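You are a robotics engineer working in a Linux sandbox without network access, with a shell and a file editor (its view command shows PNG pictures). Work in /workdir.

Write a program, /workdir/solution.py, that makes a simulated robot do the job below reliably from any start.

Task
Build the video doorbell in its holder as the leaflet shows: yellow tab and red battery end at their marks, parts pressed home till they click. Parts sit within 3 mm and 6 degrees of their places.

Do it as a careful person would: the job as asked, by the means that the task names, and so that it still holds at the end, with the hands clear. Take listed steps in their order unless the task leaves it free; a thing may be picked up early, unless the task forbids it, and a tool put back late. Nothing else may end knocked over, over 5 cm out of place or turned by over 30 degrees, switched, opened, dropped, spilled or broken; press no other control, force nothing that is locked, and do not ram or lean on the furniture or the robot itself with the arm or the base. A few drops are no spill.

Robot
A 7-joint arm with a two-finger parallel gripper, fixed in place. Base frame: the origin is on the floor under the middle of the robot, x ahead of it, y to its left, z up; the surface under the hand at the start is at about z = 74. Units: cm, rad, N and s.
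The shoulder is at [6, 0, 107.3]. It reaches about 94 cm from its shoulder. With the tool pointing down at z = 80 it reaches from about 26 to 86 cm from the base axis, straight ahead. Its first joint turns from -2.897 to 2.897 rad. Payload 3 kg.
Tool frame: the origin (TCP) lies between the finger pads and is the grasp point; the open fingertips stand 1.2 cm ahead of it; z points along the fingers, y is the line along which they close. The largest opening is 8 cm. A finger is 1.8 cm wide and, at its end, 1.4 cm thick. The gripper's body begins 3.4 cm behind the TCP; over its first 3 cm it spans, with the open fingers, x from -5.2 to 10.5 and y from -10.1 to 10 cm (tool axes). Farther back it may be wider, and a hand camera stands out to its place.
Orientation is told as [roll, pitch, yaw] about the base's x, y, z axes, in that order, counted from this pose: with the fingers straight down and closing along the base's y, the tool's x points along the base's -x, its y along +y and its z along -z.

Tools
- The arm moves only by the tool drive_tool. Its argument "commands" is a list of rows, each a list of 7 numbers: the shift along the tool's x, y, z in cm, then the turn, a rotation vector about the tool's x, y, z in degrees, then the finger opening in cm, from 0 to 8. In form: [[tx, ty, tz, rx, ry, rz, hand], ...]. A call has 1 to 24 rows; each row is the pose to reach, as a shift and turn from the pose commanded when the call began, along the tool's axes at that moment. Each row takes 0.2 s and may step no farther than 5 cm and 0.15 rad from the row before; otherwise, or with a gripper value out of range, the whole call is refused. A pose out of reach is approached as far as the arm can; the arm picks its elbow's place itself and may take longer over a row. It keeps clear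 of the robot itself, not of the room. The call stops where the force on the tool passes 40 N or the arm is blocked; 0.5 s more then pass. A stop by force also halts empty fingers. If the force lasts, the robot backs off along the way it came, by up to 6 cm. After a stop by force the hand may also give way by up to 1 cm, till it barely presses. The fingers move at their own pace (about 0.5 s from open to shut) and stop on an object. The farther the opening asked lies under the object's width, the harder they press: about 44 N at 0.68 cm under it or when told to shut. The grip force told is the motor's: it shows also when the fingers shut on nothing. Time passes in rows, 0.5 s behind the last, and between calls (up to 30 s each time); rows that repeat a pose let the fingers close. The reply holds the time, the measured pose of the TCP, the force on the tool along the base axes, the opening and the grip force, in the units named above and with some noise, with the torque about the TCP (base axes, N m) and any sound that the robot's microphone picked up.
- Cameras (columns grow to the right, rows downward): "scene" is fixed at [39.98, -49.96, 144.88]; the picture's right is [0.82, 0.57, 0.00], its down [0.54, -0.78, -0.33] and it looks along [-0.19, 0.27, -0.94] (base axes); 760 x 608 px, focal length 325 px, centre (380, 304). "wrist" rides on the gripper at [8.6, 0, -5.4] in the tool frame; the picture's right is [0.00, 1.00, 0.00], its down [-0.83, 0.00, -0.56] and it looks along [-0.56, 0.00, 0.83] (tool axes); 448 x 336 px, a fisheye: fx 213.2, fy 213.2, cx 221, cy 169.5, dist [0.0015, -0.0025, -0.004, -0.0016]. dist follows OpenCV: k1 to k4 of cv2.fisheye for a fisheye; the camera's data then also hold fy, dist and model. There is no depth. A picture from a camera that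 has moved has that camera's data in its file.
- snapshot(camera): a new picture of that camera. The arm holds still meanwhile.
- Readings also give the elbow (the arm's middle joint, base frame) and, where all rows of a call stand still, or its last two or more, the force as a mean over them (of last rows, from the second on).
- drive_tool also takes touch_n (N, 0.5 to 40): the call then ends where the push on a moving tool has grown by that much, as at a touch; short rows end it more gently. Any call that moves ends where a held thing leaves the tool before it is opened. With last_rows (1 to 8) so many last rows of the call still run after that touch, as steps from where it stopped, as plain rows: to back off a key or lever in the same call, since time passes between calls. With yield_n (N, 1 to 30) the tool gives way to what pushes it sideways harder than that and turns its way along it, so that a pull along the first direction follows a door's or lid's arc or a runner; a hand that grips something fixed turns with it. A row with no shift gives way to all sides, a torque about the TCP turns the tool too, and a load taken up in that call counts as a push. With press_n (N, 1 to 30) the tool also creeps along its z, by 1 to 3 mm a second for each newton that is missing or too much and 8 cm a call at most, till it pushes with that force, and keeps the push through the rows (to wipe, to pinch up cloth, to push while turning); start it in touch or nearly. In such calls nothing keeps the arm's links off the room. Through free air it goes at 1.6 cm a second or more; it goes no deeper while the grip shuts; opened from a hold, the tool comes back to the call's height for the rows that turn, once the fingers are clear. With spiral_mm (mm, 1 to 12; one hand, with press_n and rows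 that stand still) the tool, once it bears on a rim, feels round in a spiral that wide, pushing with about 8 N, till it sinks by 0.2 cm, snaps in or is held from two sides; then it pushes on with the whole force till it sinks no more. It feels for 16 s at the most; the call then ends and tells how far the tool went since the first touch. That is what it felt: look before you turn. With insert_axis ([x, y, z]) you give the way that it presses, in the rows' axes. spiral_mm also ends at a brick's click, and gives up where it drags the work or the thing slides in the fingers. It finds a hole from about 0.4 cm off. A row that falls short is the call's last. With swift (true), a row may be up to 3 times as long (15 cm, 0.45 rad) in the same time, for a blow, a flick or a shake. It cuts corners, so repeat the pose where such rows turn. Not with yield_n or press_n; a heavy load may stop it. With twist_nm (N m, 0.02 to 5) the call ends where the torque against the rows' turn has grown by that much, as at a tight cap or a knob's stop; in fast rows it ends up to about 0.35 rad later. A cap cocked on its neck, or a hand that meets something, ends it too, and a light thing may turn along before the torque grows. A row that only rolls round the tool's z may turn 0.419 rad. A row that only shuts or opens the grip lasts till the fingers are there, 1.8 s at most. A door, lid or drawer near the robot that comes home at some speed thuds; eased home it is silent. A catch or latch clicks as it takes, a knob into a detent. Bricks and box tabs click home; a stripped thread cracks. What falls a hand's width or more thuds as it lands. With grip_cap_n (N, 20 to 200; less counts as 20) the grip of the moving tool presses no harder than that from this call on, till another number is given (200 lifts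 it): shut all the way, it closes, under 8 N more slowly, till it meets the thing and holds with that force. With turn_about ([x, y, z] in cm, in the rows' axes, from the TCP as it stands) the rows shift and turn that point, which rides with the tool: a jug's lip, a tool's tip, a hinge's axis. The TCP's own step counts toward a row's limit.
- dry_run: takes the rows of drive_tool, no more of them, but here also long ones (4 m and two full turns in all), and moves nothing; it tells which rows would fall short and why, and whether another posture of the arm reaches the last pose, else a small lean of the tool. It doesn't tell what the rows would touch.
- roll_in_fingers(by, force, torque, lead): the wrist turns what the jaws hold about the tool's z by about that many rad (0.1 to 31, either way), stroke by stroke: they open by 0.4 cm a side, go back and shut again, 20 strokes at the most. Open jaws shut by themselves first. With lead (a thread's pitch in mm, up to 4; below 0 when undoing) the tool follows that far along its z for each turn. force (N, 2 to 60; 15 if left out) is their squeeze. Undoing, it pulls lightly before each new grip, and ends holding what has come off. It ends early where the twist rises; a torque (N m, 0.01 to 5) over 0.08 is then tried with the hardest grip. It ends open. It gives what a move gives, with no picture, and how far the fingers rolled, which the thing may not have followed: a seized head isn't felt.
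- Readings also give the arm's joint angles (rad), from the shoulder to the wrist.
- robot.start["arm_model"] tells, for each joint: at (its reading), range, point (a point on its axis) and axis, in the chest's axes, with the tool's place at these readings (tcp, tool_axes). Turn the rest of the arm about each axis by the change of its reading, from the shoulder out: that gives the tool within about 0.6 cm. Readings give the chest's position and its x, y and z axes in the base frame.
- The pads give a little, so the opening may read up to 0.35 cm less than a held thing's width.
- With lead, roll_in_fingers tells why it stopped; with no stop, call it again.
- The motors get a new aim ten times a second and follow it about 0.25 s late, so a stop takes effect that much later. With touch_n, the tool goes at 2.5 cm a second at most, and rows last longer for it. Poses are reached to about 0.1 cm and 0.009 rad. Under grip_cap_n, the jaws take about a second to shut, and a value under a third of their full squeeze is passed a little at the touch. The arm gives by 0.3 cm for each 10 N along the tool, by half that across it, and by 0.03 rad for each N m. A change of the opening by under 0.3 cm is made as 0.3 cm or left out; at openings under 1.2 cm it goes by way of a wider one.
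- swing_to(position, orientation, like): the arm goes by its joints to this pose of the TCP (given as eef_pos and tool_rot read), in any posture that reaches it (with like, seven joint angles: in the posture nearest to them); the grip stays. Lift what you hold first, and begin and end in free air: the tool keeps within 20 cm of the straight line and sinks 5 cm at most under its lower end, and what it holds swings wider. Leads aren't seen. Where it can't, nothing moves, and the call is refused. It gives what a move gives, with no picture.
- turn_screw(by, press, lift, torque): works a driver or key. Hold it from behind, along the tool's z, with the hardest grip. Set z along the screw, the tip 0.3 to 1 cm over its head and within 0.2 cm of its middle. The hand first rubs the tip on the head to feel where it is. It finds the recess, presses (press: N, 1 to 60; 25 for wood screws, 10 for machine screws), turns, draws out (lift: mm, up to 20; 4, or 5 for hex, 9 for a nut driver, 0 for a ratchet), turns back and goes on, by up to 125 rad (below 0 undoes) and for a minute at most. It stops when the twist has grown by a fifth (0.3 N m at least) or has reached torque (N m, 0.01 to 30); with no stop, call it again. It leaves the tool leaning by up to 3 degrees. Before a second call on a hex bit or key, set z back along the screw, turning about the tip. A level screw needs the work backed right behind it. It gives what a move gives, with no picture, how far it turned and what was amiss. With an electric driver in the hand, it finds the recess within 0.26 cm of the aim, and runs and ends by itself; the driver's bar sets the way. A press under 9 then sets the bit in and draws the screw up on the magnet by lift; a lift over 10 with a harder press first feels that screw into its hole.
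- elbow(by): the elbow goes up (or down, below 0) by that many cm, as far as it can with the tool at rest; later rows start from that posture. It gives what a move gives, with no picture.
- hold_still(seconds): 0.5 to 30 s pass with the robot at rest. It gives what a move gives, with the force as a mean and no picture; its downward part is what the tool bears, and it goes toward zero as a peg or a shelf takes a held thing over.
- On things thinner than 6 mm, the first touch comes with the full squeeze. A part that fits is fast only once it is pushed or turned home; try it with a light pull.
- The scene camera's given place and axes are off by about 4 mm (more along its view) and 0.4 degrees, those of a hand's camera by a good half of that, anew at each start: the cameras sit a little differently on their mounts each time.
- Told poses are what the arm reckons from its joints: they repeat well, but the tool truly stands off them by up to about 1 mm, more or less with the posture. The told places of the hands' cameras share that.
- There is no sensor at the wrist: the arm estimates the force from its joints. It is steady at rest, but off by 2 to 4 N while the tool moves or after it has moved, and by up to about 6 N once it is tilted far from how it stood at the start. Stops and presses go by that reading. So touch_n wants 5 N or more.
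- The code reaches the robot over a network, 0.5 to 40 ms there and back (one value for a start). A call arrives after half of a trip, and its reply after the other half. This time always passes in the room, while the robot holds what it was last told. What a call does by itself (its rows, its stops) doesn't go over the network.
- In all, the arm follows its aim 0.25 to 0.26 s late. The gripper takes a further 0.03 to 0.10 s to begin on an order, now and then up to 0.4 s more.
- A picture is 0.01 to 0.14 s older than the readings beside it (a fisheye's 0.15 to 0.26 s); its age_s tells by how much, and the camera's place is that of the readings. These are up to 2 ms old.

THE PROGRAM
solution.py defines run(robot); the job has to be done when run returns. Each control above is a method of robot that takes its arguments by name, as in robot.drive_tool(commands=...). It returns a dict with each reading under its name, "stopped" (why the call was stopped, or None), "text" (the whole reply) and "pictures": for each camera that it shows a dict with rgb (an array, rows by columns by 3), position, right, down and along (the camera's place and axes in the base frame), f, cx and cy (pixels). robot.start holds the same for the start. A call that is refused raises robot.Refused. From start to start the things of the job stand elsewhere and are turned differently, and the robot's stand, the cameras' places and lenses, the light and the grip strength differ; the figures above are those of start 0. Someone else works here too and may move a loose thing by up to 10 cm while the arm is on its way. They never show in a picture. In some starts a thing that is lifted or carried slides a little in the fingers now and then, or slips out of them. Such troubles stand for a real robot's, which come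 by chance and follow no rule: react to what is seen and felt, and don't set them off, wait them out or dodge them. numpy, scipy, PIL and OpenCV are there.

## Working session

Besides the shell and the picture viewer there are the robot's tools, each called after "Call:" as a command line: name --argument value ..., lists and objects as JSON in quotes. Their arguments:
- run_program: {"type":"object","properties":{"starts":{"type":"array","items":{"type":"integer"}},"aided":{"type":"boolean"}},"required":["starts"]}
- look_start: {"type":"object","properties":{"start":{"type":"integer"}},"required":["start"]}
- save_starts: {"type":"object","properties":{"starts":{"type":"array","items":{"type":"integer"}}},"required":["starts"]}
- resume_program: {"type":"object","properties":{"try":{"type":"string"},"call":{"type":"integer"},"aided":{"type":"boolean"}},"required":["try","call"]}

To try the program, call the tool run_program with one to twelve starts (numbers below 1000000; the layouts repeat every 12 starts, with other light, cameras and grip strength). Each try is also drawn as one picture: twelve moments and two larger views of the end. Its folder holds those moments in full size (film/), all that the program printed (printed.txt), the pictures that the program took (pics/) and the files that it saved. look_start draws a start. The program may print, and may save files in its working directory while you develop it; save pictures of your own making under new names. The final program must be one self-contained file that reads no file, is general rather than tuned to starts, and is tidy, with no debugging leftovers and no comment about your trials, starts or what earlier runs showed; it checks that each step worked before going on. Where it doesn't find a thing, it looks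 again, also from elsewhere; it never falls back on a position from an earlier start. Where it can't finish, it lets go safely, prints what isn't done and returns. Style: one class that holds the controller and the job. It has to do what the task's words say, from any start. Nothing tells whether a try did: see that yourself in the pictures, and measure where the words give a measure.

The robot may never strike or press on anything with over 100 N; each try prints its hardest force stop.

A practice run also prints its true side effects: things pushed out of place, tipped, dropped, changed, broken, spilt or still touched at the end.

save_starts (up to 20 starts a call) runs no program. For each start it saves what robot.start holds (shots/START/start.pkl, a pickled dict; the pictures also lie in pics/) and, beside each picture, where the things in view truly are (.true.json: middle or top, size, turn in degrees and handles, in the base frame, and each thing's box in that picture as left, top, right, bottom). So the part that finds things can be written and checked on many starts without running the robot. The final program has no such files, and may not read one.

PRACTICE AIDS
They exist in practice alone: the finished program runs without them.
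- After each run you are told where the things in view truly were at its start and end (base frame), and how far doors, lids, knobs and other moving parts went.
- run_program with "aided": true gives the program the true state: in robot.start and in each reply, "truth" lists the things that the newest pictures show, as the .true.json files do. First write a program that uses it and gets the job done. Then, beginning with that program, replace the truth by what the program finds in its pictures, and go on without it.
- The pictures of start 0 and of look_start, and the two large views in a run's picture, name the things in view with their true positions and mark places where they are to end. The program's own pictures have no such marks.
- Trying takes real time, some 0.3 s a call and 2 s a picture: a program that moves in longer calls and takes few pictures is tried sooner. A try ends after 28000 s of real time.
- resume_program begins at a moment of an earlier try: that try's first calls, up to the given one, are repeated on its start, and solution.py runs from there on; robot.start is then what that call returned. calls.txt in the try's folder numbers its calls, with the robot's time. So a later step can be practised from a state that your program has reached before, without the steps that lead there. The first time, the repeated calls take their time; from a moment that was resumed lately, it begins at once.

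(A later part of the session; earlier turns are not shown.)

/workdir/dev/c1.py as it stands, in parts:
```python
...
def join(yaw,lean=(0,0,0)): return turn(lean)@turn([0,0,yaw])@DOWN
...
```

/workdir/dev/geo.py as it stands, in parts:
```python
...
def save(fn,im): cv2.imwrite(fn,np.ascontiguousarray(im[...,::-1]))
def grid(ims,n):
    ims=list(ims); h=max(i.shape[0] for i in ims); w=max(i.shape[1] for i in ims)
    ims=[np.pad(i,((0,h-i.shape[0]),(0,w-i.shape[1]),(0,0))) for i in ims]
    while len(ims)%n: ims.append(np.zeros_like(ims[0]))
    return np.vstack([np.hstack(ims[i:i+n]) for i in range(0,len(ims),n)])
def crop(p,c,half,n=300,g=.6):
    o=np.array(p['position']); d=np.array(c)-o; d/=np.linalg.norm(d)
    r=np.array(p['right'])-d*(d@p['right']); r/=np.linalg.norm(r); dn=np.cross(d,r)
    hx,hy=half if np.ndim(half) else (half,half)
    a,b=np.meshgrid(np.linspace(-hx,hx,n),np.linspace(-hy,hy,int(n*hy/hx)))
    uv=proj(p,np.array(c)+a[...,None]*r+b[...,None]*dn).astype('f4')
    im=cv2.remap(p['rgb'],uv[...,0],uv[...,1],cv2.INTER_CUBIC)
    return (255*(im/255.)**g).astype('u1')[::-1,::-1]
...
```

```bash
cd /workdir/dev; cat > t1.py <<'E'
from geo import *
L=pickle.load(open('../runs/014_start14/log.pkl','rb'))
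s=pickle.load(open('../shots/2/start.pkl','rb'))
print(s['eef_pos'],s['joint angles'])
for l in L[:4]: print(l['name'],l['read']['eef_pos'],l['read']['force'],l['read']['joint angles'],l['read']['elbow'])
ims=[s['pictures']['wrist']['rgb']]+[l['pic']['rgb'] for l in L[:3]]
save('../v/a.png',np.hstack([grid(ims,2),np.pad(L[3]['pic']['rgb'],((0,64),(0,0),(0,0)))]))
for k in range(12):
    s=pickle.load(open(f'../shots/{k}/start.pkl','rb')); p=s['eef_pos']
    print(k,p,np.round(np.degrees(np.arctan2(p[1],p[0]-6))),np.round(s['tool_rot'],2),np.round(s['pictures']['scene']['position']))
E
python t1.py
```

```text
[45.19, -2.11, 102.33] [-0.026, -0.414, -0.026, 2.63, -0.014, 0.925, -0.044]
high_0 [53.96, 1.83, 103.97] [-0.2, 0.7, -0.5] [0.428, -0.18, -0.38, 2.346, -0.079, 0.962, 0.065] [8.99, -1.98, 139.81]
high_1 [44.51, 28.66, 103.96] [-0.2, -0.4, -0.4] [0.7, -0.164, -0.058, 2.342, -0.012, 0.963, 0.014] [8.6, 1.5, 139.8]
high_2 [22.7, 44.58, 104.02] [0.4, -0.2, 0.0] [1.033, -0.18, 0.175, 2.356, 0.035, 0.962, -0.026] [5.99, 2.71, 139.81]
scene [22.7, 44.58, 104.02] [0.4, -0.2, 0.0] [1.033, -0.18, 0.175, 2.356, 0.035, 0.962, -0.026] [5.99, 2.71, 139.81]
0 [2.92, -45.68, 104.94] -94.0 [0. 0. 0.] [ 40. -50. 145.]
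1 [40.17, -17.42, 107.36] -27.0 [0. 0. 0.] [ 40. -65. 129.]
2 [45.19, -2.11, 102.33] -3.0 [0. 0. 0.] [  5. -50. 129.]
3 [38.64, 12.66, 103.88] 21.0 [ 0.  0. -0.] [  5.  65. 129.]
4 [40.58, 2.89, 101.4] 5.0 [0. 0. 0.] [  5. -50. 129.]
5 [46.91, -11.85, 105.15] -16.0 [ 0. -0.  0.] [  5. -50. 145.]
6 [53.04, -1.03, 107.27] -1.0 [0. 0. 0.] [ 22.  65. 145.]
7 [47.45, 10.17, 101.95] 14.0 [0. 0. 0.] [ 22.  65. 145.]
8 [45.33, -16.76, 103.16] -23.0 [0. 0. 0.] [ 22. -50. 129.]
9 [46.55, -5.62, 108.43] -8.0 [0. 0. 0.] [  5. -50. 145.]
10 [40.03, 9.23, 106.82] 15.0 [ 0. -0.  0.] [  5.  65. 129.]
11 [44.89, 26.48, 108.31] 34.0 [0. 0. 0.] [ 40. -65. 145.]
```

View /workdir/v/a.png

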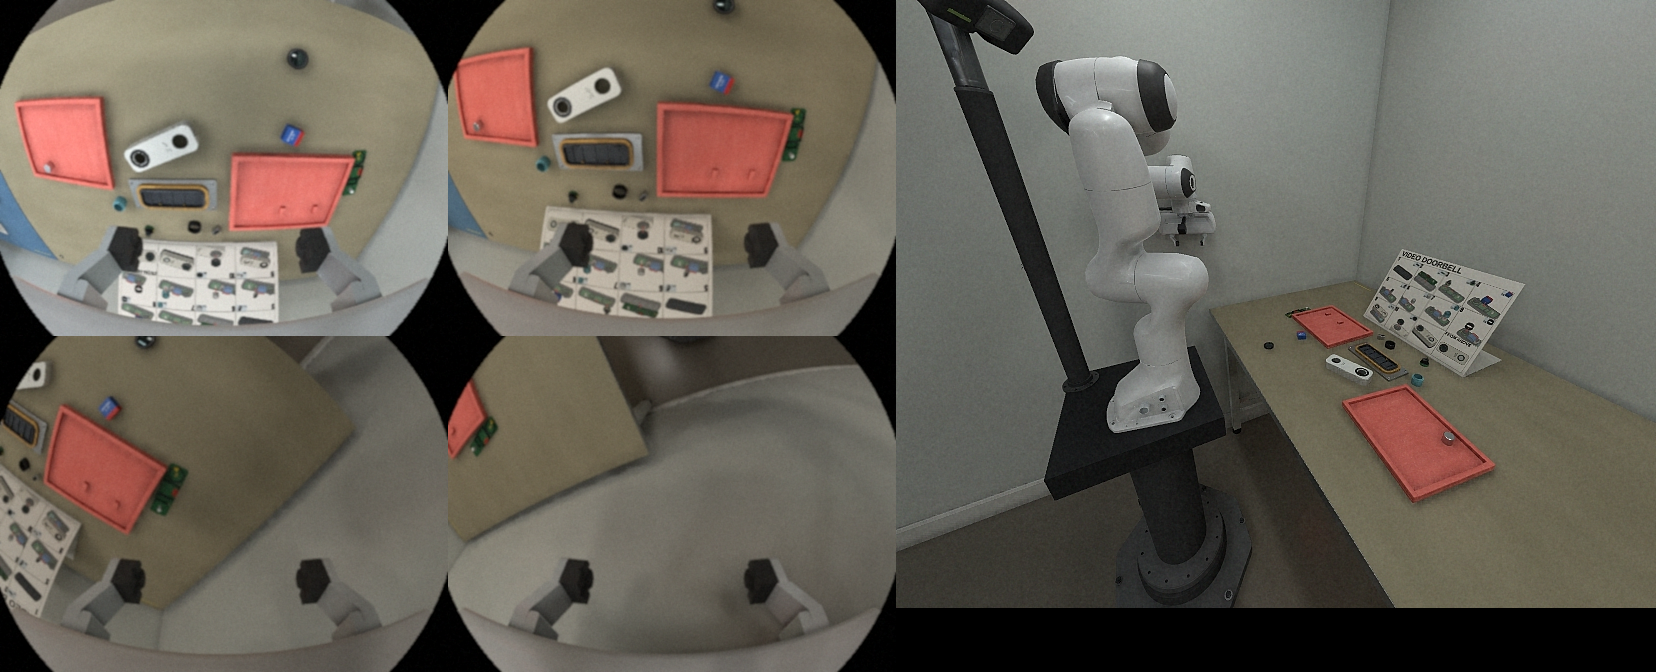

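```bash
cd /workdir/dev; cat > data.py <<'E'
import glob,pickle,numpy as np
def load(k):
    L=pickle.load(open(glob.glob(f'/workdir/runs/01[34]_start{k}/log.pkl')[0],'rb')); T={}; trays=[]
    for l in L:
        for t in l['truth'] or []:
            if t['name']=='kit tray':
                if not any(np.hypot(*(np.array(t['centre'])-u['centre'])[:2])<3 for u in trays): trays.append(t)
            else: T[t['name']]=t
    T['trays']=trays
    return {l['name']:l['pic'] for l in L},T,{l['name']:l['read'] for l in L}
E
cat > t1.py <<'E'
from geo import *
from data import *
ims=[]
for k in range(12,24):
    P,T,_=load(k); ims.append(P['survey_7']['rgb'])
    S=T['doorbell shell']; y=np.radians(S['yaw']); l=T.get('leaflet')
    if l:
        d=np.array(l['centre'])-S['centre']; print(k,np.round([d[0]*np.cos(y)+d[1]*np.sin(y),-d[0]*np.sin(y)+d[1]*np.cos(y)],1),l['yaw']-S['yaw'],l['size'],l['foot_top_z'],[(n,t['tilt']) for n,t in T.items() if n!='trays' and t['tilt']>1])
save('../v/a.png',grid(ims,4))
E
python t1.py
```

```text
12 [ 3.3 27.5] 9.0 [42.0, 19.3, 26.5] [74.0, 100.5] [('bell button', 28)]
13 [-11.7  25. ] 2.0 [42.0, 19.3, 26.5] [74.0, 100.5] []
14 [-3.7 26. ] 0.0 [42.0, 19.3, 26.5] [74.0, 100.5] []
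15 [ 5.8 30.3] -1.0 [42.0, 19.3, 26.5] [74.0, 100.5] [('doorbell board', 5)]
16 [ 2.7 28.4] 3.0 [42.0, 19.3, 26.5] [74.0, 100.5] []
17 [-5.9 24.8] 4.0 [42.0, 19.3, 26.5] [74.0, 100.5] []
18 [-6.3 26.7] -3.0 [42.0, 19.3, 26.5] [74.0, 100.5] [('doorbell board', 6)]
19 [-4.9 28.2] 1.0 [42.0, 19.3, 26.5] [74.0, 100.5] []
20 [ 9.  25.5] 4.0 [42.0, 19.3, 26.5] [74.0, 100.5] [('doorbell board', 5)]
21 [-14.   28.2] 0.0 [42.0, 19.3, 26.5] [74.0, 100.5] [('doorbell board', 9), ('bell button', 27)]
22 [ 7.4 27.9] -2.0 [42.0, 19.3, 26.5] [74.0, 100.5] [('doorbell board', 12)]
23 [ 2.7 27.3] 3.0 [42.0, 19.3, 26.5] [74.0, 100.5] []
```

View /workdir/v/a.png

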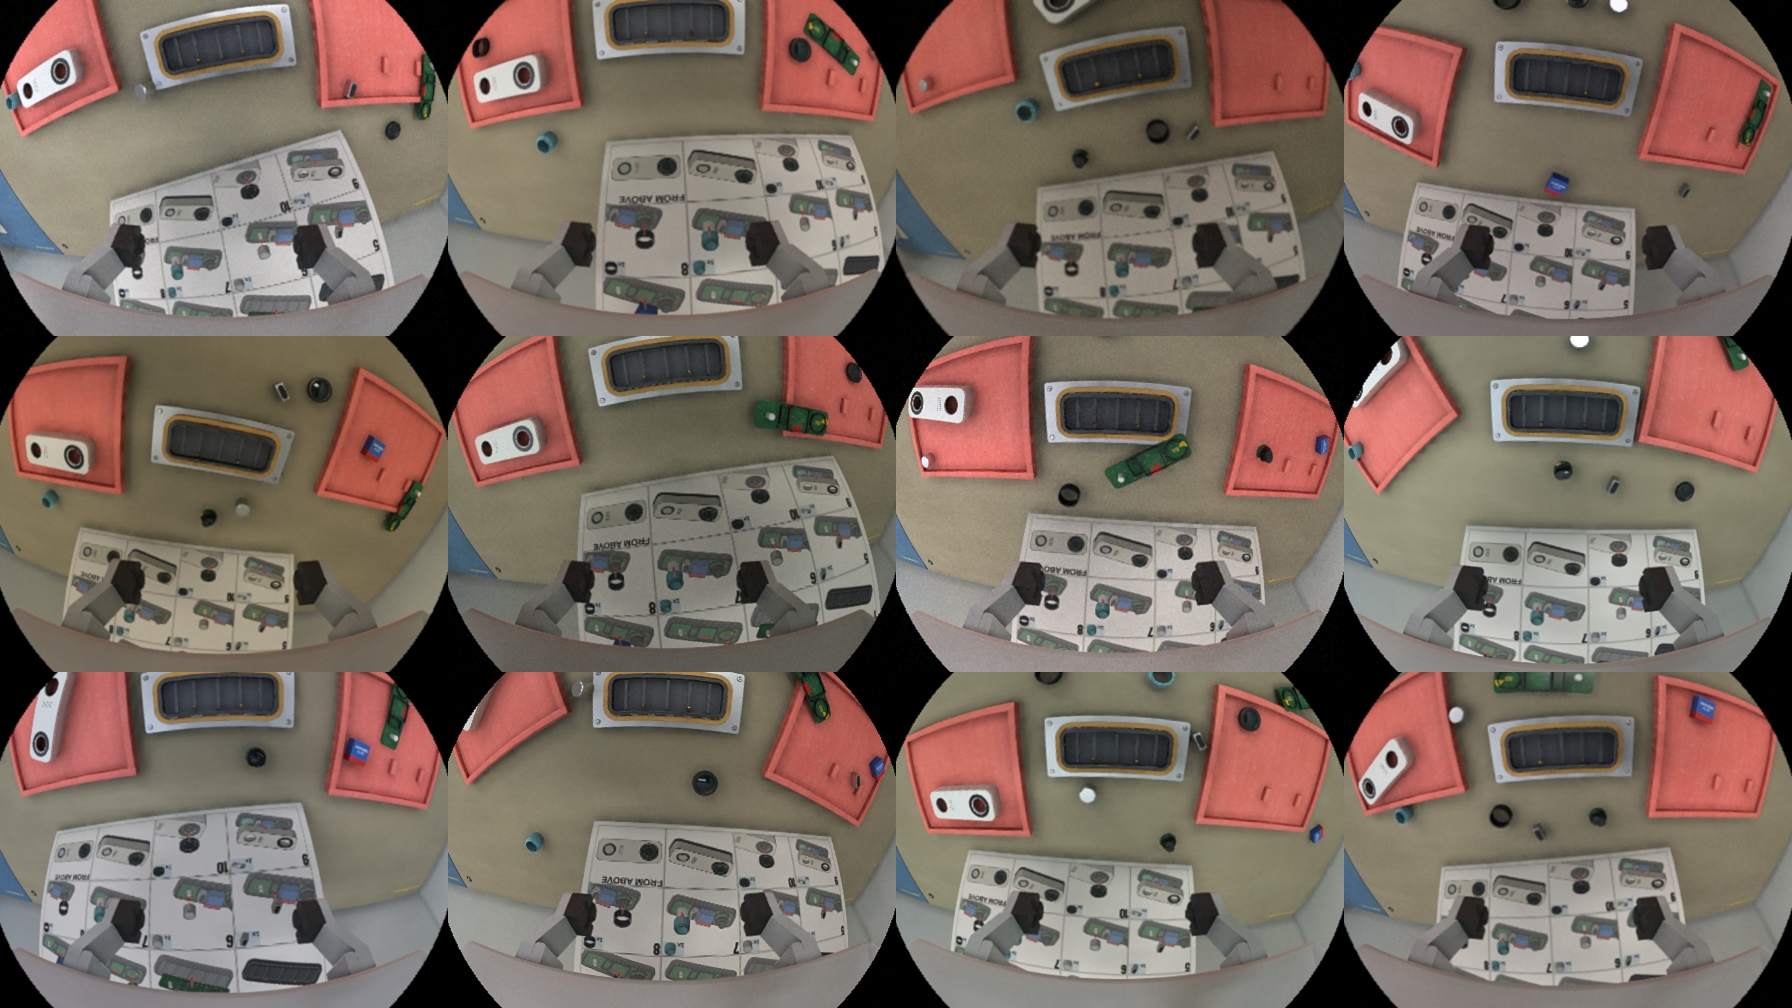

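```bash
cd /workdir/dev; cat > t1.py <<'E'
from geo import *
from data import *
rows={}
N=['doorbell module','battery','speaker','bell button','light ring','lens seal','lens bezel']
for k in range(12,24):
    P,T,_=load(k)
    for n in N: rows.setdefault(n,[]).append(crop(P[n+'_0'],T[n]['centre'],3,150,g=.7))
save('../v/a.png',grid(sum([rows[n] for n in N],[]),12))
E
python t1.py
```

```text
(no output)
```

View /workdir/v/a.png

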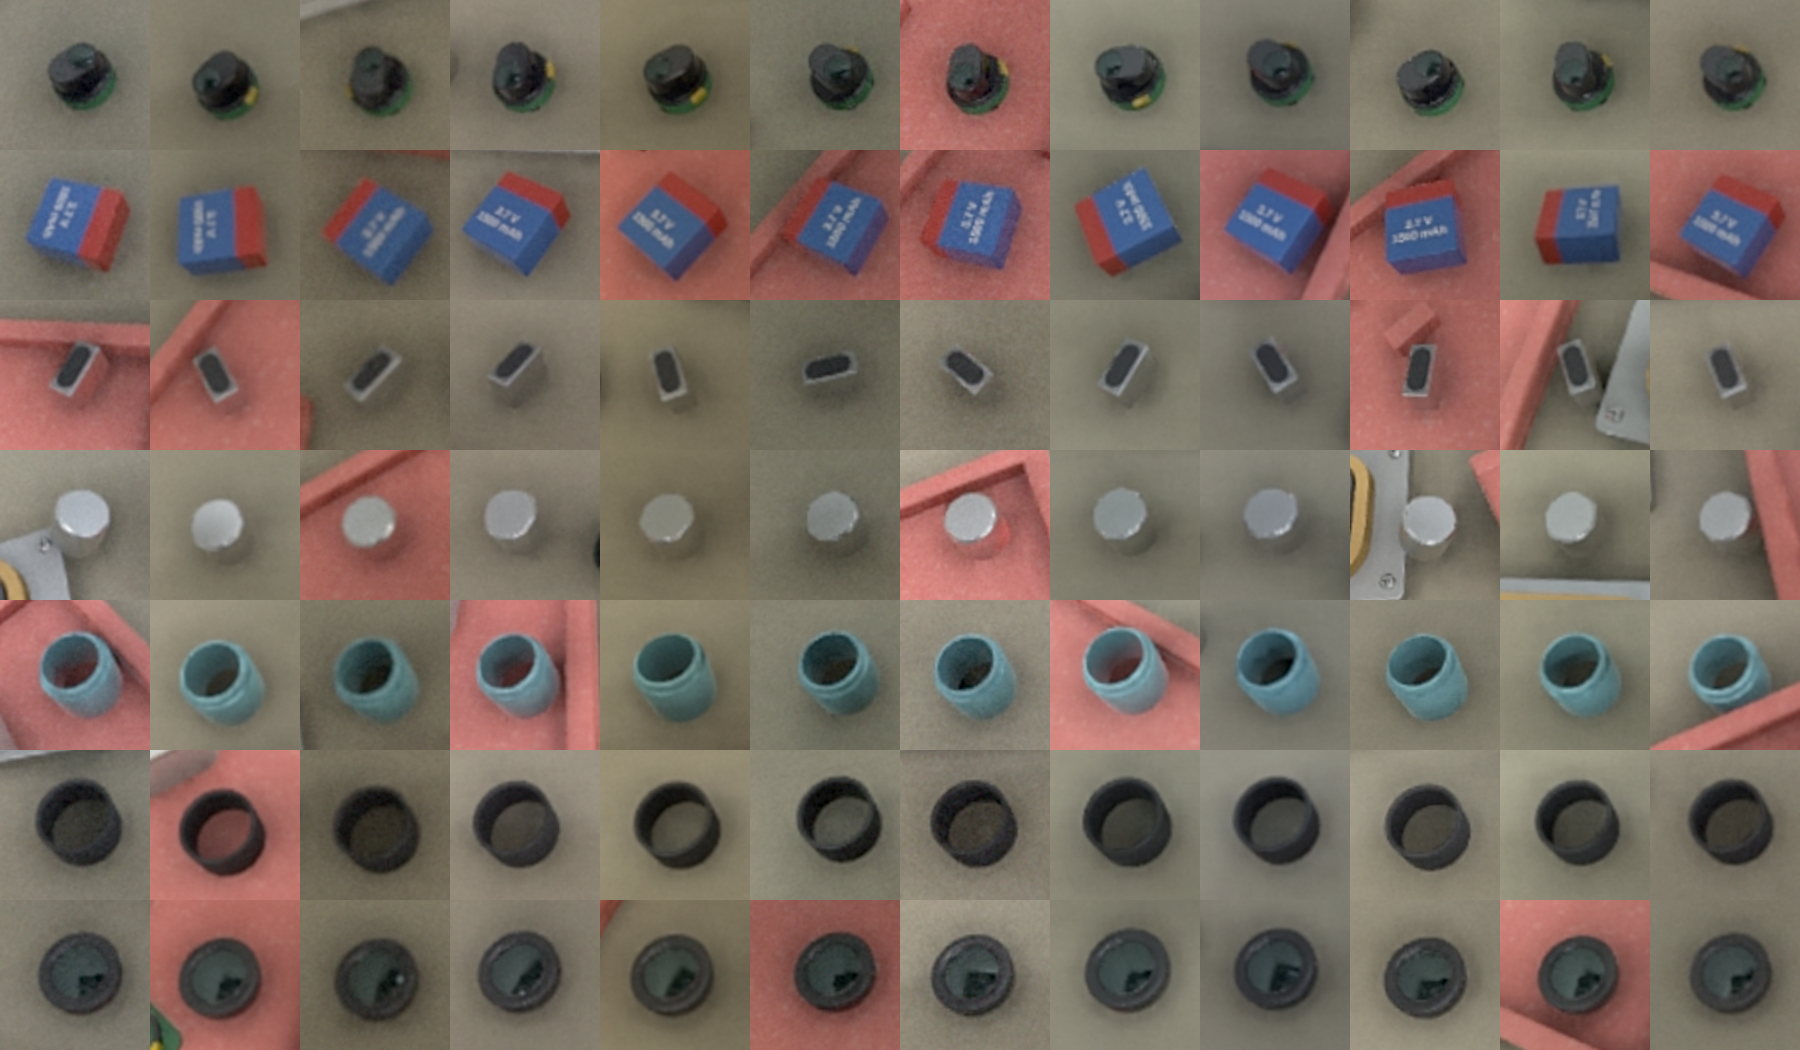

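```bash
cd /workdir/dev; cat > t1.py <<'E'
from geo import *
from data import *
def mode(f,m):
    h,xe,ye=np.histogram2d(f[m][:,0],f[m][:,1],bins=[np.arange(-.4,1.4,.01),np.arange(-.7,.4,.01)]); h=cv2.GaussianBlur(h,(0,0),1.5); i,j=np.unravel_index(h.argmax(),h.shape); return np.array([xe[i]+.005,ye[j]+.005])
for k in range(12,24):
    P,T,_=load(k); out=[];tr=[];Ls=[];gr=[]
    for n,p in P.items():
        if n=='scene': continue
        im=np.log(cv2.GaussianBlur(p['rgb'].astype('f4'),(0,0),1)+8); g=im[305:330,180:260].mean((0,1)); im=im[:215,40:400]
        f=np.dstack([im[...,0]-im[...,1],im[...,2]-im[...,1]]); 
        if n.startswith('survey') or n.startswith('holder'):
            m=mode(f,(f[...,0]<.3)&(f[...,1]<-.07)); out.append(m); Lt=np.median(im[np.linalg.norm(f-m,axis=2)<.03][:,1]); Ls.append(Lt); gr.append([g[0]-g[1],g[2]-g[1]])
            if (f[...,0]>.4).mean()>.1:
                t=mode(f,f[...,0]>.4); tr.append(np.r_[t-m,np.median(im[np.linalg.norm(f-t,axis=2)<.04][:,1])-Lt])
    print(k,np.round(np.median(out,0),2),np.round(np.std(out,0),3),'L',np.round(np.exp([min(Ls),max(Ls)])),'tray',np.round(np.median(tr,0),2),np.round(np.std(tr,0),2))
E
python t1.py
```

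```text
12 [ 0.05 -0.13] [0.004 0.005] L [109. 147.] tray [ 0.57  0.1  -0.1 ] [0.01 0.01 0.1 ]
13 [ 0.07 -0.19] [0.003 0.004] L [103. 140.] tray [ 0.57  0.09 -0.12] [0.01 0.01 0.1 ]
14 [ 0.08 -0.22] [0.004 0.005] L [ 80. 113.] tray [ 0.59  0.1  -0.14] [0.01 0.01 0.09]
15 [ 0.08 -0.15] [0.002 0.005] L [ 98. 134.] tray [ 0.57  0.1  -0.15] [0.01 0.01 0.06]
16 [ 0.09 -0.26] [0.006 0.006] L [ 96. 131.] tray [ 0.57  0.1  -0.13] [0.01 0.01 0.09]
17 [ 0.04 -0.19] [0.002 0.005] L [ 94. 139.] tray [ 0.58  0.1  -0.14] [0.01 0.01 0.09]
18 [ 0.07 -0.15] [0.    0.005] L [104. 137.] tray [ 0.57  0.1  -0.12] [0.01 0.   0.08]
19 [ 0.02 -0.16] [0.003 0.003] L [113. 154.] tray [ 0.57  0.09 -0.14] [0.01 0.01 0.09]
20 [ 0.03 -0.11] [0.004 0.004] L [100. 130.] tray [ 0.56  0.1  -0.13] [0.01 0.   0.08]
21 [ 0.06 -0.17] [0.005 0.005] L [109. 138.] tray [ 0.57  0.1  -0.19] [0.01 0.01 0.05]
22 [ 0.03 -0.18] [0.    0.003] L [110. 148.] tray [ 0.56  0.09 -0.08] [0.01 0.01 0.09]
23 [ 0.06 -0.16] [0.004 0.006] L [101. 135.] tray [ 0.58  0.1  -0.11] [0.01 0.01 0.08]
```

```bash
mkdir -p /workdir/src; cd /workdir/src; cat > a_head.py <<'E'
"""Builds the video doorbell in its holder, guided by the wrist camera and by touch.

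Units are cm, rad and N.  A pose is a 4 x 4 matrix in the base frame.  The frame of a
thing has its origin in the middle of its underside, with z up; in the finished doorbell
all frames are parallel, and x points from the lens to the button.
"""
from types import SimpleNamespace as Record

import cv2
import numpy as np
from scipy.spatial.transform import Rotation

TABLE_Z = 74.0
TRAY_FLOOR = 0.8
SHOULDER = np.array([6.0, 0.0])
FINGERTIP = 1.2                                 # ahead of the TCP
TOOL_DOWN = np.diag([-1.0, 1.0, -1.0, 1.0])     # the tool's axes at roll = pitch = yaw = 0

# Colours as (log G, log R/G, log B/G) relative to the table: middle, then spread.
COLOURS = {
    "table": ((-0.05, 0.00, 0.00), (0.22, 0.035, 0.045)),
    "tray": ((-0.20, 0.58, 0.10), (0.25, 0.10, 0.06)),
    "dark": ((-1.00, -0.05, 0.15), (0.33, 0.10, 0.10)),
    "pale": ((0.30, -0.05, 0.17), (0.30, 0.05, 0.06)),
    "green": ((-0.65, -0.50, -0.20), (0.30, 0.22, 0.16)),
    "blue": ((-0.35, -0.55, 0.65), (0.35, 0.25, 0.20)),
    "teal": ((-0.05, -0.40, 0.22), (0.35, 0.13, 0.08)),
    "red": ((-0.80, 0.95, 0.12), (0.30, 0.18, 0.12)),
    "yellow": ((0.00, 0.18, -0.50), (0.35, 0.10, 0.22)),
}
# How much a pixel of some colour speaks for a surface; colours not named count as -1.
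SURFACES = {
    "nothing": dict.fromkeys(COLOURS, 0),
    "unknown": dict.fromkeys(COLOURS, 0),
    "around": {"table": 0, "tray": 0, "red": -0.3},
    "tray": {"tray": 1, "red": 0.7, "dark": 0, "pale": 0, "green": 0, "blue": 0, "teal": 0},
    "dark": {"dark": 1, "green": -0.2},
    "pale": {"pale": 1},
    "green": {"green": 1, "dark": -0.2, "yellow": 0},
    "blue": {"blue": 1, "pale": 0, "teal": 0},
    "teal": {"teal": 1},
    "red": {"red": 1, "tray": -0.2},
    "yellow": {"yellow": 2},
    "mirror": {"pale": 0.5, "table": 0, "tray": 0, "red": 0, "dark": -0.2},
    "print": {"pale": 1, "dark": 0.3, "green": 0.3, "blue": 0.3, "teal": 0.3},
}
LABELS = list(SURFACES)
VOTES = np.array([[votes.get(colour, -1) for votes in SURFACES.values()] for colour in COLOURS], np.float32)


def frame(shift=(0, 0, 0), turn=(0, 0, 0)):
    """The pose with this origin and this rotation vector."""
    pose = np.eye(4)
    pose[:3, :3] = cv2.Rodrigues(np.array(turn, float))[0]
    pose[:3, 3] = shift
    return pose


def carry(pose, points):
    """Points given in a frame, told in the frame's parent."""
    return np.asarray(points) @ pose[:3, :3].T + pose[:3, 3]


def unit(vectors):
    return vectors / np.maximum(np.linalg.norm(vectors, axis=-1, keepdims=True), 1e-9)


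def wrap(angle):
    return (angle + np.pi) % (2 * np.pi) - np.pi


def block(half, heights, side, top=None, at=(0, 0), corner=0.05, hole=False):
    """An upright prism on a circle or a rounded rectangle; the top of a hole is its floor."""
    if np.isscalar(half):
        half, corner = (half, half), half
    core = (np.array(half) - corner) * [[1, 1], [-1, 1], [-1, -1], [1, -1]]
    step = max(0.25, max(half) / 20)
    points, normals = [], []
    for k in range(4):
        start, end = core[k], core[(k + 1) % 4]
        arc = np.linspace(0, np.pi / 2, int(np.ceil(corner * np.pi / 2 / step)), endpoint=False)
        line = np.linspace(start, end, int(np.ceil(np.linalg.norm(end - start) / step)), endpoint=False)
        angles = k * np.pi / 2 + np.r_[arc, np.full(len(line), np.pi / 2)]
        normals.append(np.c_[np.cos(angles), np.sin(angles)])
        points.append(np.r_[np.tile(start, (len(arc), 1)), line] + corner * normals[-1] + at)
    points, normals = np.vstack(points), np.vstack(normals)
    return Record(rims=np.array([np.c_[points, np.full(len(points), z)] for z in heights]),
                  normals=np.c_[normals, np.zeros(len(normals))], half=np.array(half), corner=corner,
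                  at=np.array(at), heights=heights, hole=hole,
                  side=LABELS.index(side), top=LABELS.index(top or side))


# The things as blocks, from the bottom up.
SHAPES = {
    "holder": [
        block((9.11, 4.03), (0, 0.75), "mirror", "pale", corner=0.1),
        block((7.48, 3.19), (0.75, 1.5), "yellow", corner=1.92),
        block((6.91, 2.58), (1.49, 1.5), "dark", corner=1.33),
        block((6.8, 2.5), (1.5, 2.1), "dark", corner=1.25),
        block(0.17, (1.5, 1.9), "yellow", at=(-2.55, 1.37)),
        block(0.17, (1.5, 1.9), "yellow", at=(2.7, 1.37))],
    "tray": [
        block((12.5, 10), (0, 1.7), "tray"),
        block((11.6, 9.1), (TRAY_FLOOR, 1.7), "tray", hole=True)],
    "board": [
        block((6.08, 1.85), (0, 0.2), "green", corner=0.7),
        block(1.54, (0.2, 0.63), "dark", at=(-4.2, 0)),
        block(1.38, (0.2, 0.63), "dark", "green", at=(-4.2, 0), hole=True),
        block((1.73, 1.85), (0.2, 0.68), "dark", at=(-0.58, 0)),
        block((1.58, 1.72), (0.2, 0.68), "dark", "green", at=(-0.58, 0), hole=True),
        block((0.8, 1.47), (0.2, 0.79), "dark", at=(1.9, -0.32)),
        block((0.65, 1.32), (0.2, 0.79), "dark", "green", at=(1.9, -0.32), hole=True),
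        block(0.35, (0.2, 0.22), "yellow", at=(-5.1, -0.33)),
        block((0.7, 0.35), (0.2, 0.22), "red", at=(-0.58, 1.25)),
        block(0.47, (0.2, 1.35), "pale", at=(4.2, 0))],
    "module": [
        block(1.25, (0, 0.6), "green"),
        block(1.15, (0.6, 1.15), "dark"),
        block(0.25, (0.85, 1.17), "yellow", at=(-1.0, -0.36)),
        block((0.63, 1.0), (1.15, 1.97), "dark", corner=0.63)],
    "battery": [
        block((1.45, 1.175), (0, 1.68), "blue", at=(0, -0.425)),
        block((1.45, 0.425), (0, 1.68), "red", at=(0, 1.175))],
    "speaker": [
        block((0.57, 1.15), (0, 1.6), "mirror", "pale"),
        block((0.37, 0.9), (1.6, 1.61), "dark", corner=0.37)],
    "button": [
        block(1.08, (0, 1.85), "mirror", "pale")],
    "light ring": [
        block(1.38, (0, 2.0), "teal"),
        block(1.3, (2.0, 2.4), "teal"),
        block(1.12, (0, 2.4), "unknown", hole=True)],
    "seal": [
        block(1.6, (0, 1.7), "dark"),
        block(1.45, (0, 1.7), "dark", "around", hole=True)],
    "cover": [
        block((6.8, 2.5), (0, 2.4), "mirror", "pale", corner=1.25),
        block(1.9, (2.4, 2.41), "dark", at=(-4.2, 0)),
        block(1.38, (2.4, 2.41), "unknown", at=(-4.2, 0)),
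        block(1.35, (2.4, 2.41), "unknown", at=(4.2, 0))],
    "bezel": [
        block(1.68, (0.3, 1.05), "dark")],
}
E
cat > c_vision.py <<'E'

    # ------------------------------------------------------------------ pictures

    def develop(self, picture, tool, opening):
        """A wrist picture with its colours told relative to the table and to the local light."""
        rgb = picture["rgb"].astype(np.float32)
        logs = np.log(cv2.GaussianBlur(rgb, (0, 0), 0.7) + 8)
        tones = np.dstack([logs[..., 1], logs[..., 0] - logs[..., 1], logs[..., 2] - logs[..., 1]])
        camera = frame(picture["position"])
        camera[:3, :3] = Rotation.from_matrix(np.c_[picture["right"], picture["down"], picture["along"]]).as_matrix()
        view = Record(camera=camera, tool=tool, opening=opening, dist=picture["dist"],
                      focus=np.array([picture["f"], picture["fy"]]), middle=np.array([picture["cx"], picture["cy"]]),
                      shades=cv2.GaussianBlur(np.sqrt(rgb / 255), (0, 0), 0.6))
        view.usable = self.unhidden(view, rgb.shape[:2])
        if self.cast is None:
            self.cast = self.table_cast(tones[view.usable > 0])
        tones[..., 1:] -= self.cast
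        light = tones[..., 0] + 0.12 * (tones[..., 1] > 0.3)
        ground = view.usable * ((np.linalg.norm(tones[..., 1:], axis=2) < 0.06)
                                | (np.linalg.norm(tones[..., 1:] - COLOURS["tray"][0][1:], axis=2) < 0.08))
        level = np.median(light[ground > 0]) if ground.any() else np.median(light)
        for _ in range(2):
            weight = ground * (light > level - 0.35) + np.float32(1e-3) * (ground == 0)
            sums = cv2.resize(np.dstack([weight * np.where(ground, light, level), weight]).astype(np.float32),
                              None, fx=0.25, fy=0.25, interpolation=cv2.INTER_AREA)
            sums = cv2.resize(cv2.GaussianBlur(sums, (0, 0), 6), light.shape[::-1])
            level = sums[..., 0] / sums[..., 1]
        tones[..., 0] -= level
        view.tones = tones
        return view

    @staticmethod
    def table_cast(tones):
        """The commonest hue among those that a khaki table can have."""
        counts, reds, blues = np.histogram2d(tones[:, 1], tones[:, 2], (np.arange(-0.1, 0.25, 0.01),
                                                                        np.arange(-0.4, -0.06, 0.01)))
        i, j = np.unravel_index(cv2.GaussianBlur(counts, (0, 0), 1.5).argmax(), counts.shape)
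        near = np.linalg.norm(tones[:, 1:] - [reds[i], blues[j]], axis=1) < 0.05
        return np.median(tones[near, 1:], axis=0)

    def unhidden(self, view, size):
        """1 where the picture shows the room, 0 on the gripper and outside the fisheye's circle."""
        mask = np.zeros(size, np.uint8)
        cv2.circle(mask, tuple(int(x) for x in view.middle), int(1.02 * view.focus[0]), 1, -1)
        for sign in (-1, 1):
            for sections in (FINGER[:2], FINGER[1:3], FINGER[2:]):
                corners = [(sx * x, sign * (view.opening / 2 + y), z) for z, x, *ys in sections
                           for y in ys for sx in (-1, 1)]
                pixels = self.project(view, carry(view.tool, corners)).astype(np.int32)
                cv2.fillConvexPoly(mask, cv2.convexHull(pixels), 0)
        edge = self.project(view, carry(view.tool, [(3.3, y, -3.3) for y in np.linspace(-12, 12, 13)]))
        cv2.fillPoly(mask, [np.r_[edge, [[size[1], size[0]], [0, size[0]]]].astype(np.int32)], 0)
        return mask.astype(np.float32)

    def eye(self, view):
        return (view.camera @ self.mount)[:3, 3]

    def project(self, view, points, mount=None):
        """The pixels at which points of the base frame appear."""
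        camera = view.camera @ (self.mount if mount is None else mount)
        local = (points - camera[:3, 3]) @ camera[:3, :3]
        off_axis = np.maximum(np.hypot(local[..., 0], local[..., 1]), 1e-9)
        angle = np.arctan2(off_axis, local[..., 2])
        radius = angle * np.polyval([*view.dist[::-1], 1], np.minimum(angle, 1.3) ** 2)
        return view.middle + view.focus * local[..., :2] * (radius / off_axis)[..., None]

    @staticmethod
    def sample(image, pixels, interpolation=cv2.INTER_LINEAR):
        return cv2.remap(image, pixels.astype(np.float32), None, interpolation)

    def colours(self, view, middle, reach, scale):
        """The share of each colour on a level grid of `scale` cells a cm, rows along y, 0 where hidden."""
        ticks = np.arange(-int(reach * scale), int(reach * scale) + 1) / scale
        pixels = self.project(view, middle + np.dstack(np.meshgrid(ticks, ticks, [0.0])))
        tones = self.sample(view.tones, pixels)
        means, spreads = np.array(list(COLOURS.values()), np.float32).transpose(1, 0, 2)
        shares = (1 + (((tones[:, :, None] - means) / spreads) ** 2).sum(3) / 6) ** -4.5 / spreads.prod(1) ** 0.5
        return shares / shares.sum(2, keepdims=True) * self.sample(view.usable, pixels)[..., None]

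    # ------------------------------------------------------------------ shapes in pictures

    @staticmethod
    def flatten(points, eye, middle, cells, scale):
        """Where points fall on a level grid around `middle`, seen from `eye`."""
        stretch = (eye[2] - middle[2]) / np.maximum(eye[2] - points[..., 2:], 1.0)
        return (eye[:2] + (points[..., :2] - eye[:2]) * stretch - middle[:2]) * scale + cells

    def paint(self, shape, pose, eye, middle, reach, scale):
        """The surface labels that a thing in this pose casts on the grid of `colours`."""
        cells = int(reach * scale)
        labels = np.zeros((2 * cells + 1, 2 * cells + 1), np.uint8)
        local_eye = carry(np.linalg.inv(pose), eye)

        def fill(outline, label):
            cv2.fillConvexPoly(labels, np.int32(outline * 16), label, shift=4)

        for part in shape:
            low, high = self.flatten(carry(pose, part.rims), eye, middle, cells, scale).astype(np.float32)
            from_above = local_eye[2] > part.heights[1]
            if part.hole:
                if from_above:
                    fill(high, part.side)
                    area, floor = cv2.intersectConvexConvex(cv2.convexHull(low), cv2.convexHull(high))
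                    if area > 1:
                        fill(floor, part.top)
                continue
            fill(cv2.convexHull(np.r_[low, high]), part.side)
            if from_above:
                fill(high, part.top)
        width = 2 * int(np.ceil(0.35 * scale)) + 1
        grown = cv2.dilate(np.uint8(labels > 1), cv2.getStructuringElement(cv2.MORPH_ELLIPSE, (width, width)))
        labels[(grown > 0) & (labels == 0)] = LABELS.index("around")
        return labels
E
cat >> a_head.py <<'E'

# A finger's sections along the tool: z, half width along x, inner and outer y from the pad.
FINGER = [(1.25, 0.95, -0.05, 1.45), (-0.9, 1.0, -0.05, 1.6), (-2.2, 1.1, 1.0, 3.0), (-3.6, 1.2, 0.3, 3.0)]


class Doorbell:
    def __init__(self):
        self.cast = None
        self.mount = np.eye(4)
E
cd ../dev; cat > lib.py <<'E'
import sys,glob,time
from geo import save,grid,gam
from data import *
src=''.join(open(f).read() for f in ['/workdir/src/a_head.py','/workdir/src/c_vision.py'])
exec(compile(src,'src','exec'))
NAMES={'board':'doorbell board','module':'doorbell module','battery':'battery','speaker':'speaker','button':'bell button','light ring':'light ring','seal':'lens seal','cover':'doorbell cover','bezel':'lens bezel','holder':'doorbell shell'}
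def tool(r):
    M=frame(r['eef_pos']); M[:3,:3]=Rotation.from_euler('xyz',r['tool_rot']).as_matrix(); return M@TOOL_DOWN
def views(k):
    P,T,R=load(k); d=Doorbell(); V={}
    for n in ['survey_2']+list(P):
        if n!='scene': V[n]=d.develop(P[n],tool(R[n]),R[n]['opening']); V[n].rgb=P[n]['rgb']
    return d,V,T
def tpose(T,n):
    t=T[NAMES[n]]; return frame([*t['centre'][:2],74 if n=='holder' else t['foot_top_z'][0]],[0,0,np.radians(t['yaw'])])
PAL=np.array([[150,140,100],[255,150,150],[0,0,0],[255,255,255],[0,160,0],[0,0,255],[0,220,220],[220,0,0],[255,230,0]],'f4')
def classimg(v):
    means, spreads = np.array(list(COLOURS.values()), np.float32).transpose(1, 0, 2)
    s=(1+(((v.tones[:,:,None]-means)/spreads)**2).sum(3)/6)**-4.5/spreads.prod(1)**.5; s/=s.sum(2,keepdims=True)
    return ((s@PAL)*(.5+.5*v.usable[...,None])).astype('u1')
E
cat > t1.py <<'E'
from lib import *
ims=[]
for k,ns in ((18,('survey_7','doorbell board_0')),(16,('survey_8','holder_3')),(20,('survey_7','speaker_1'))):
    d,V,T=views(k)
    for n in ns: ims+=[(V[n].rgb*(.6+.4*V[n].usable[...,None])).astype('u1'),classimg(V[n])]
save('../v/a.png',grid(ims,4))
E
python t1.py
```

```text
(no output)
```

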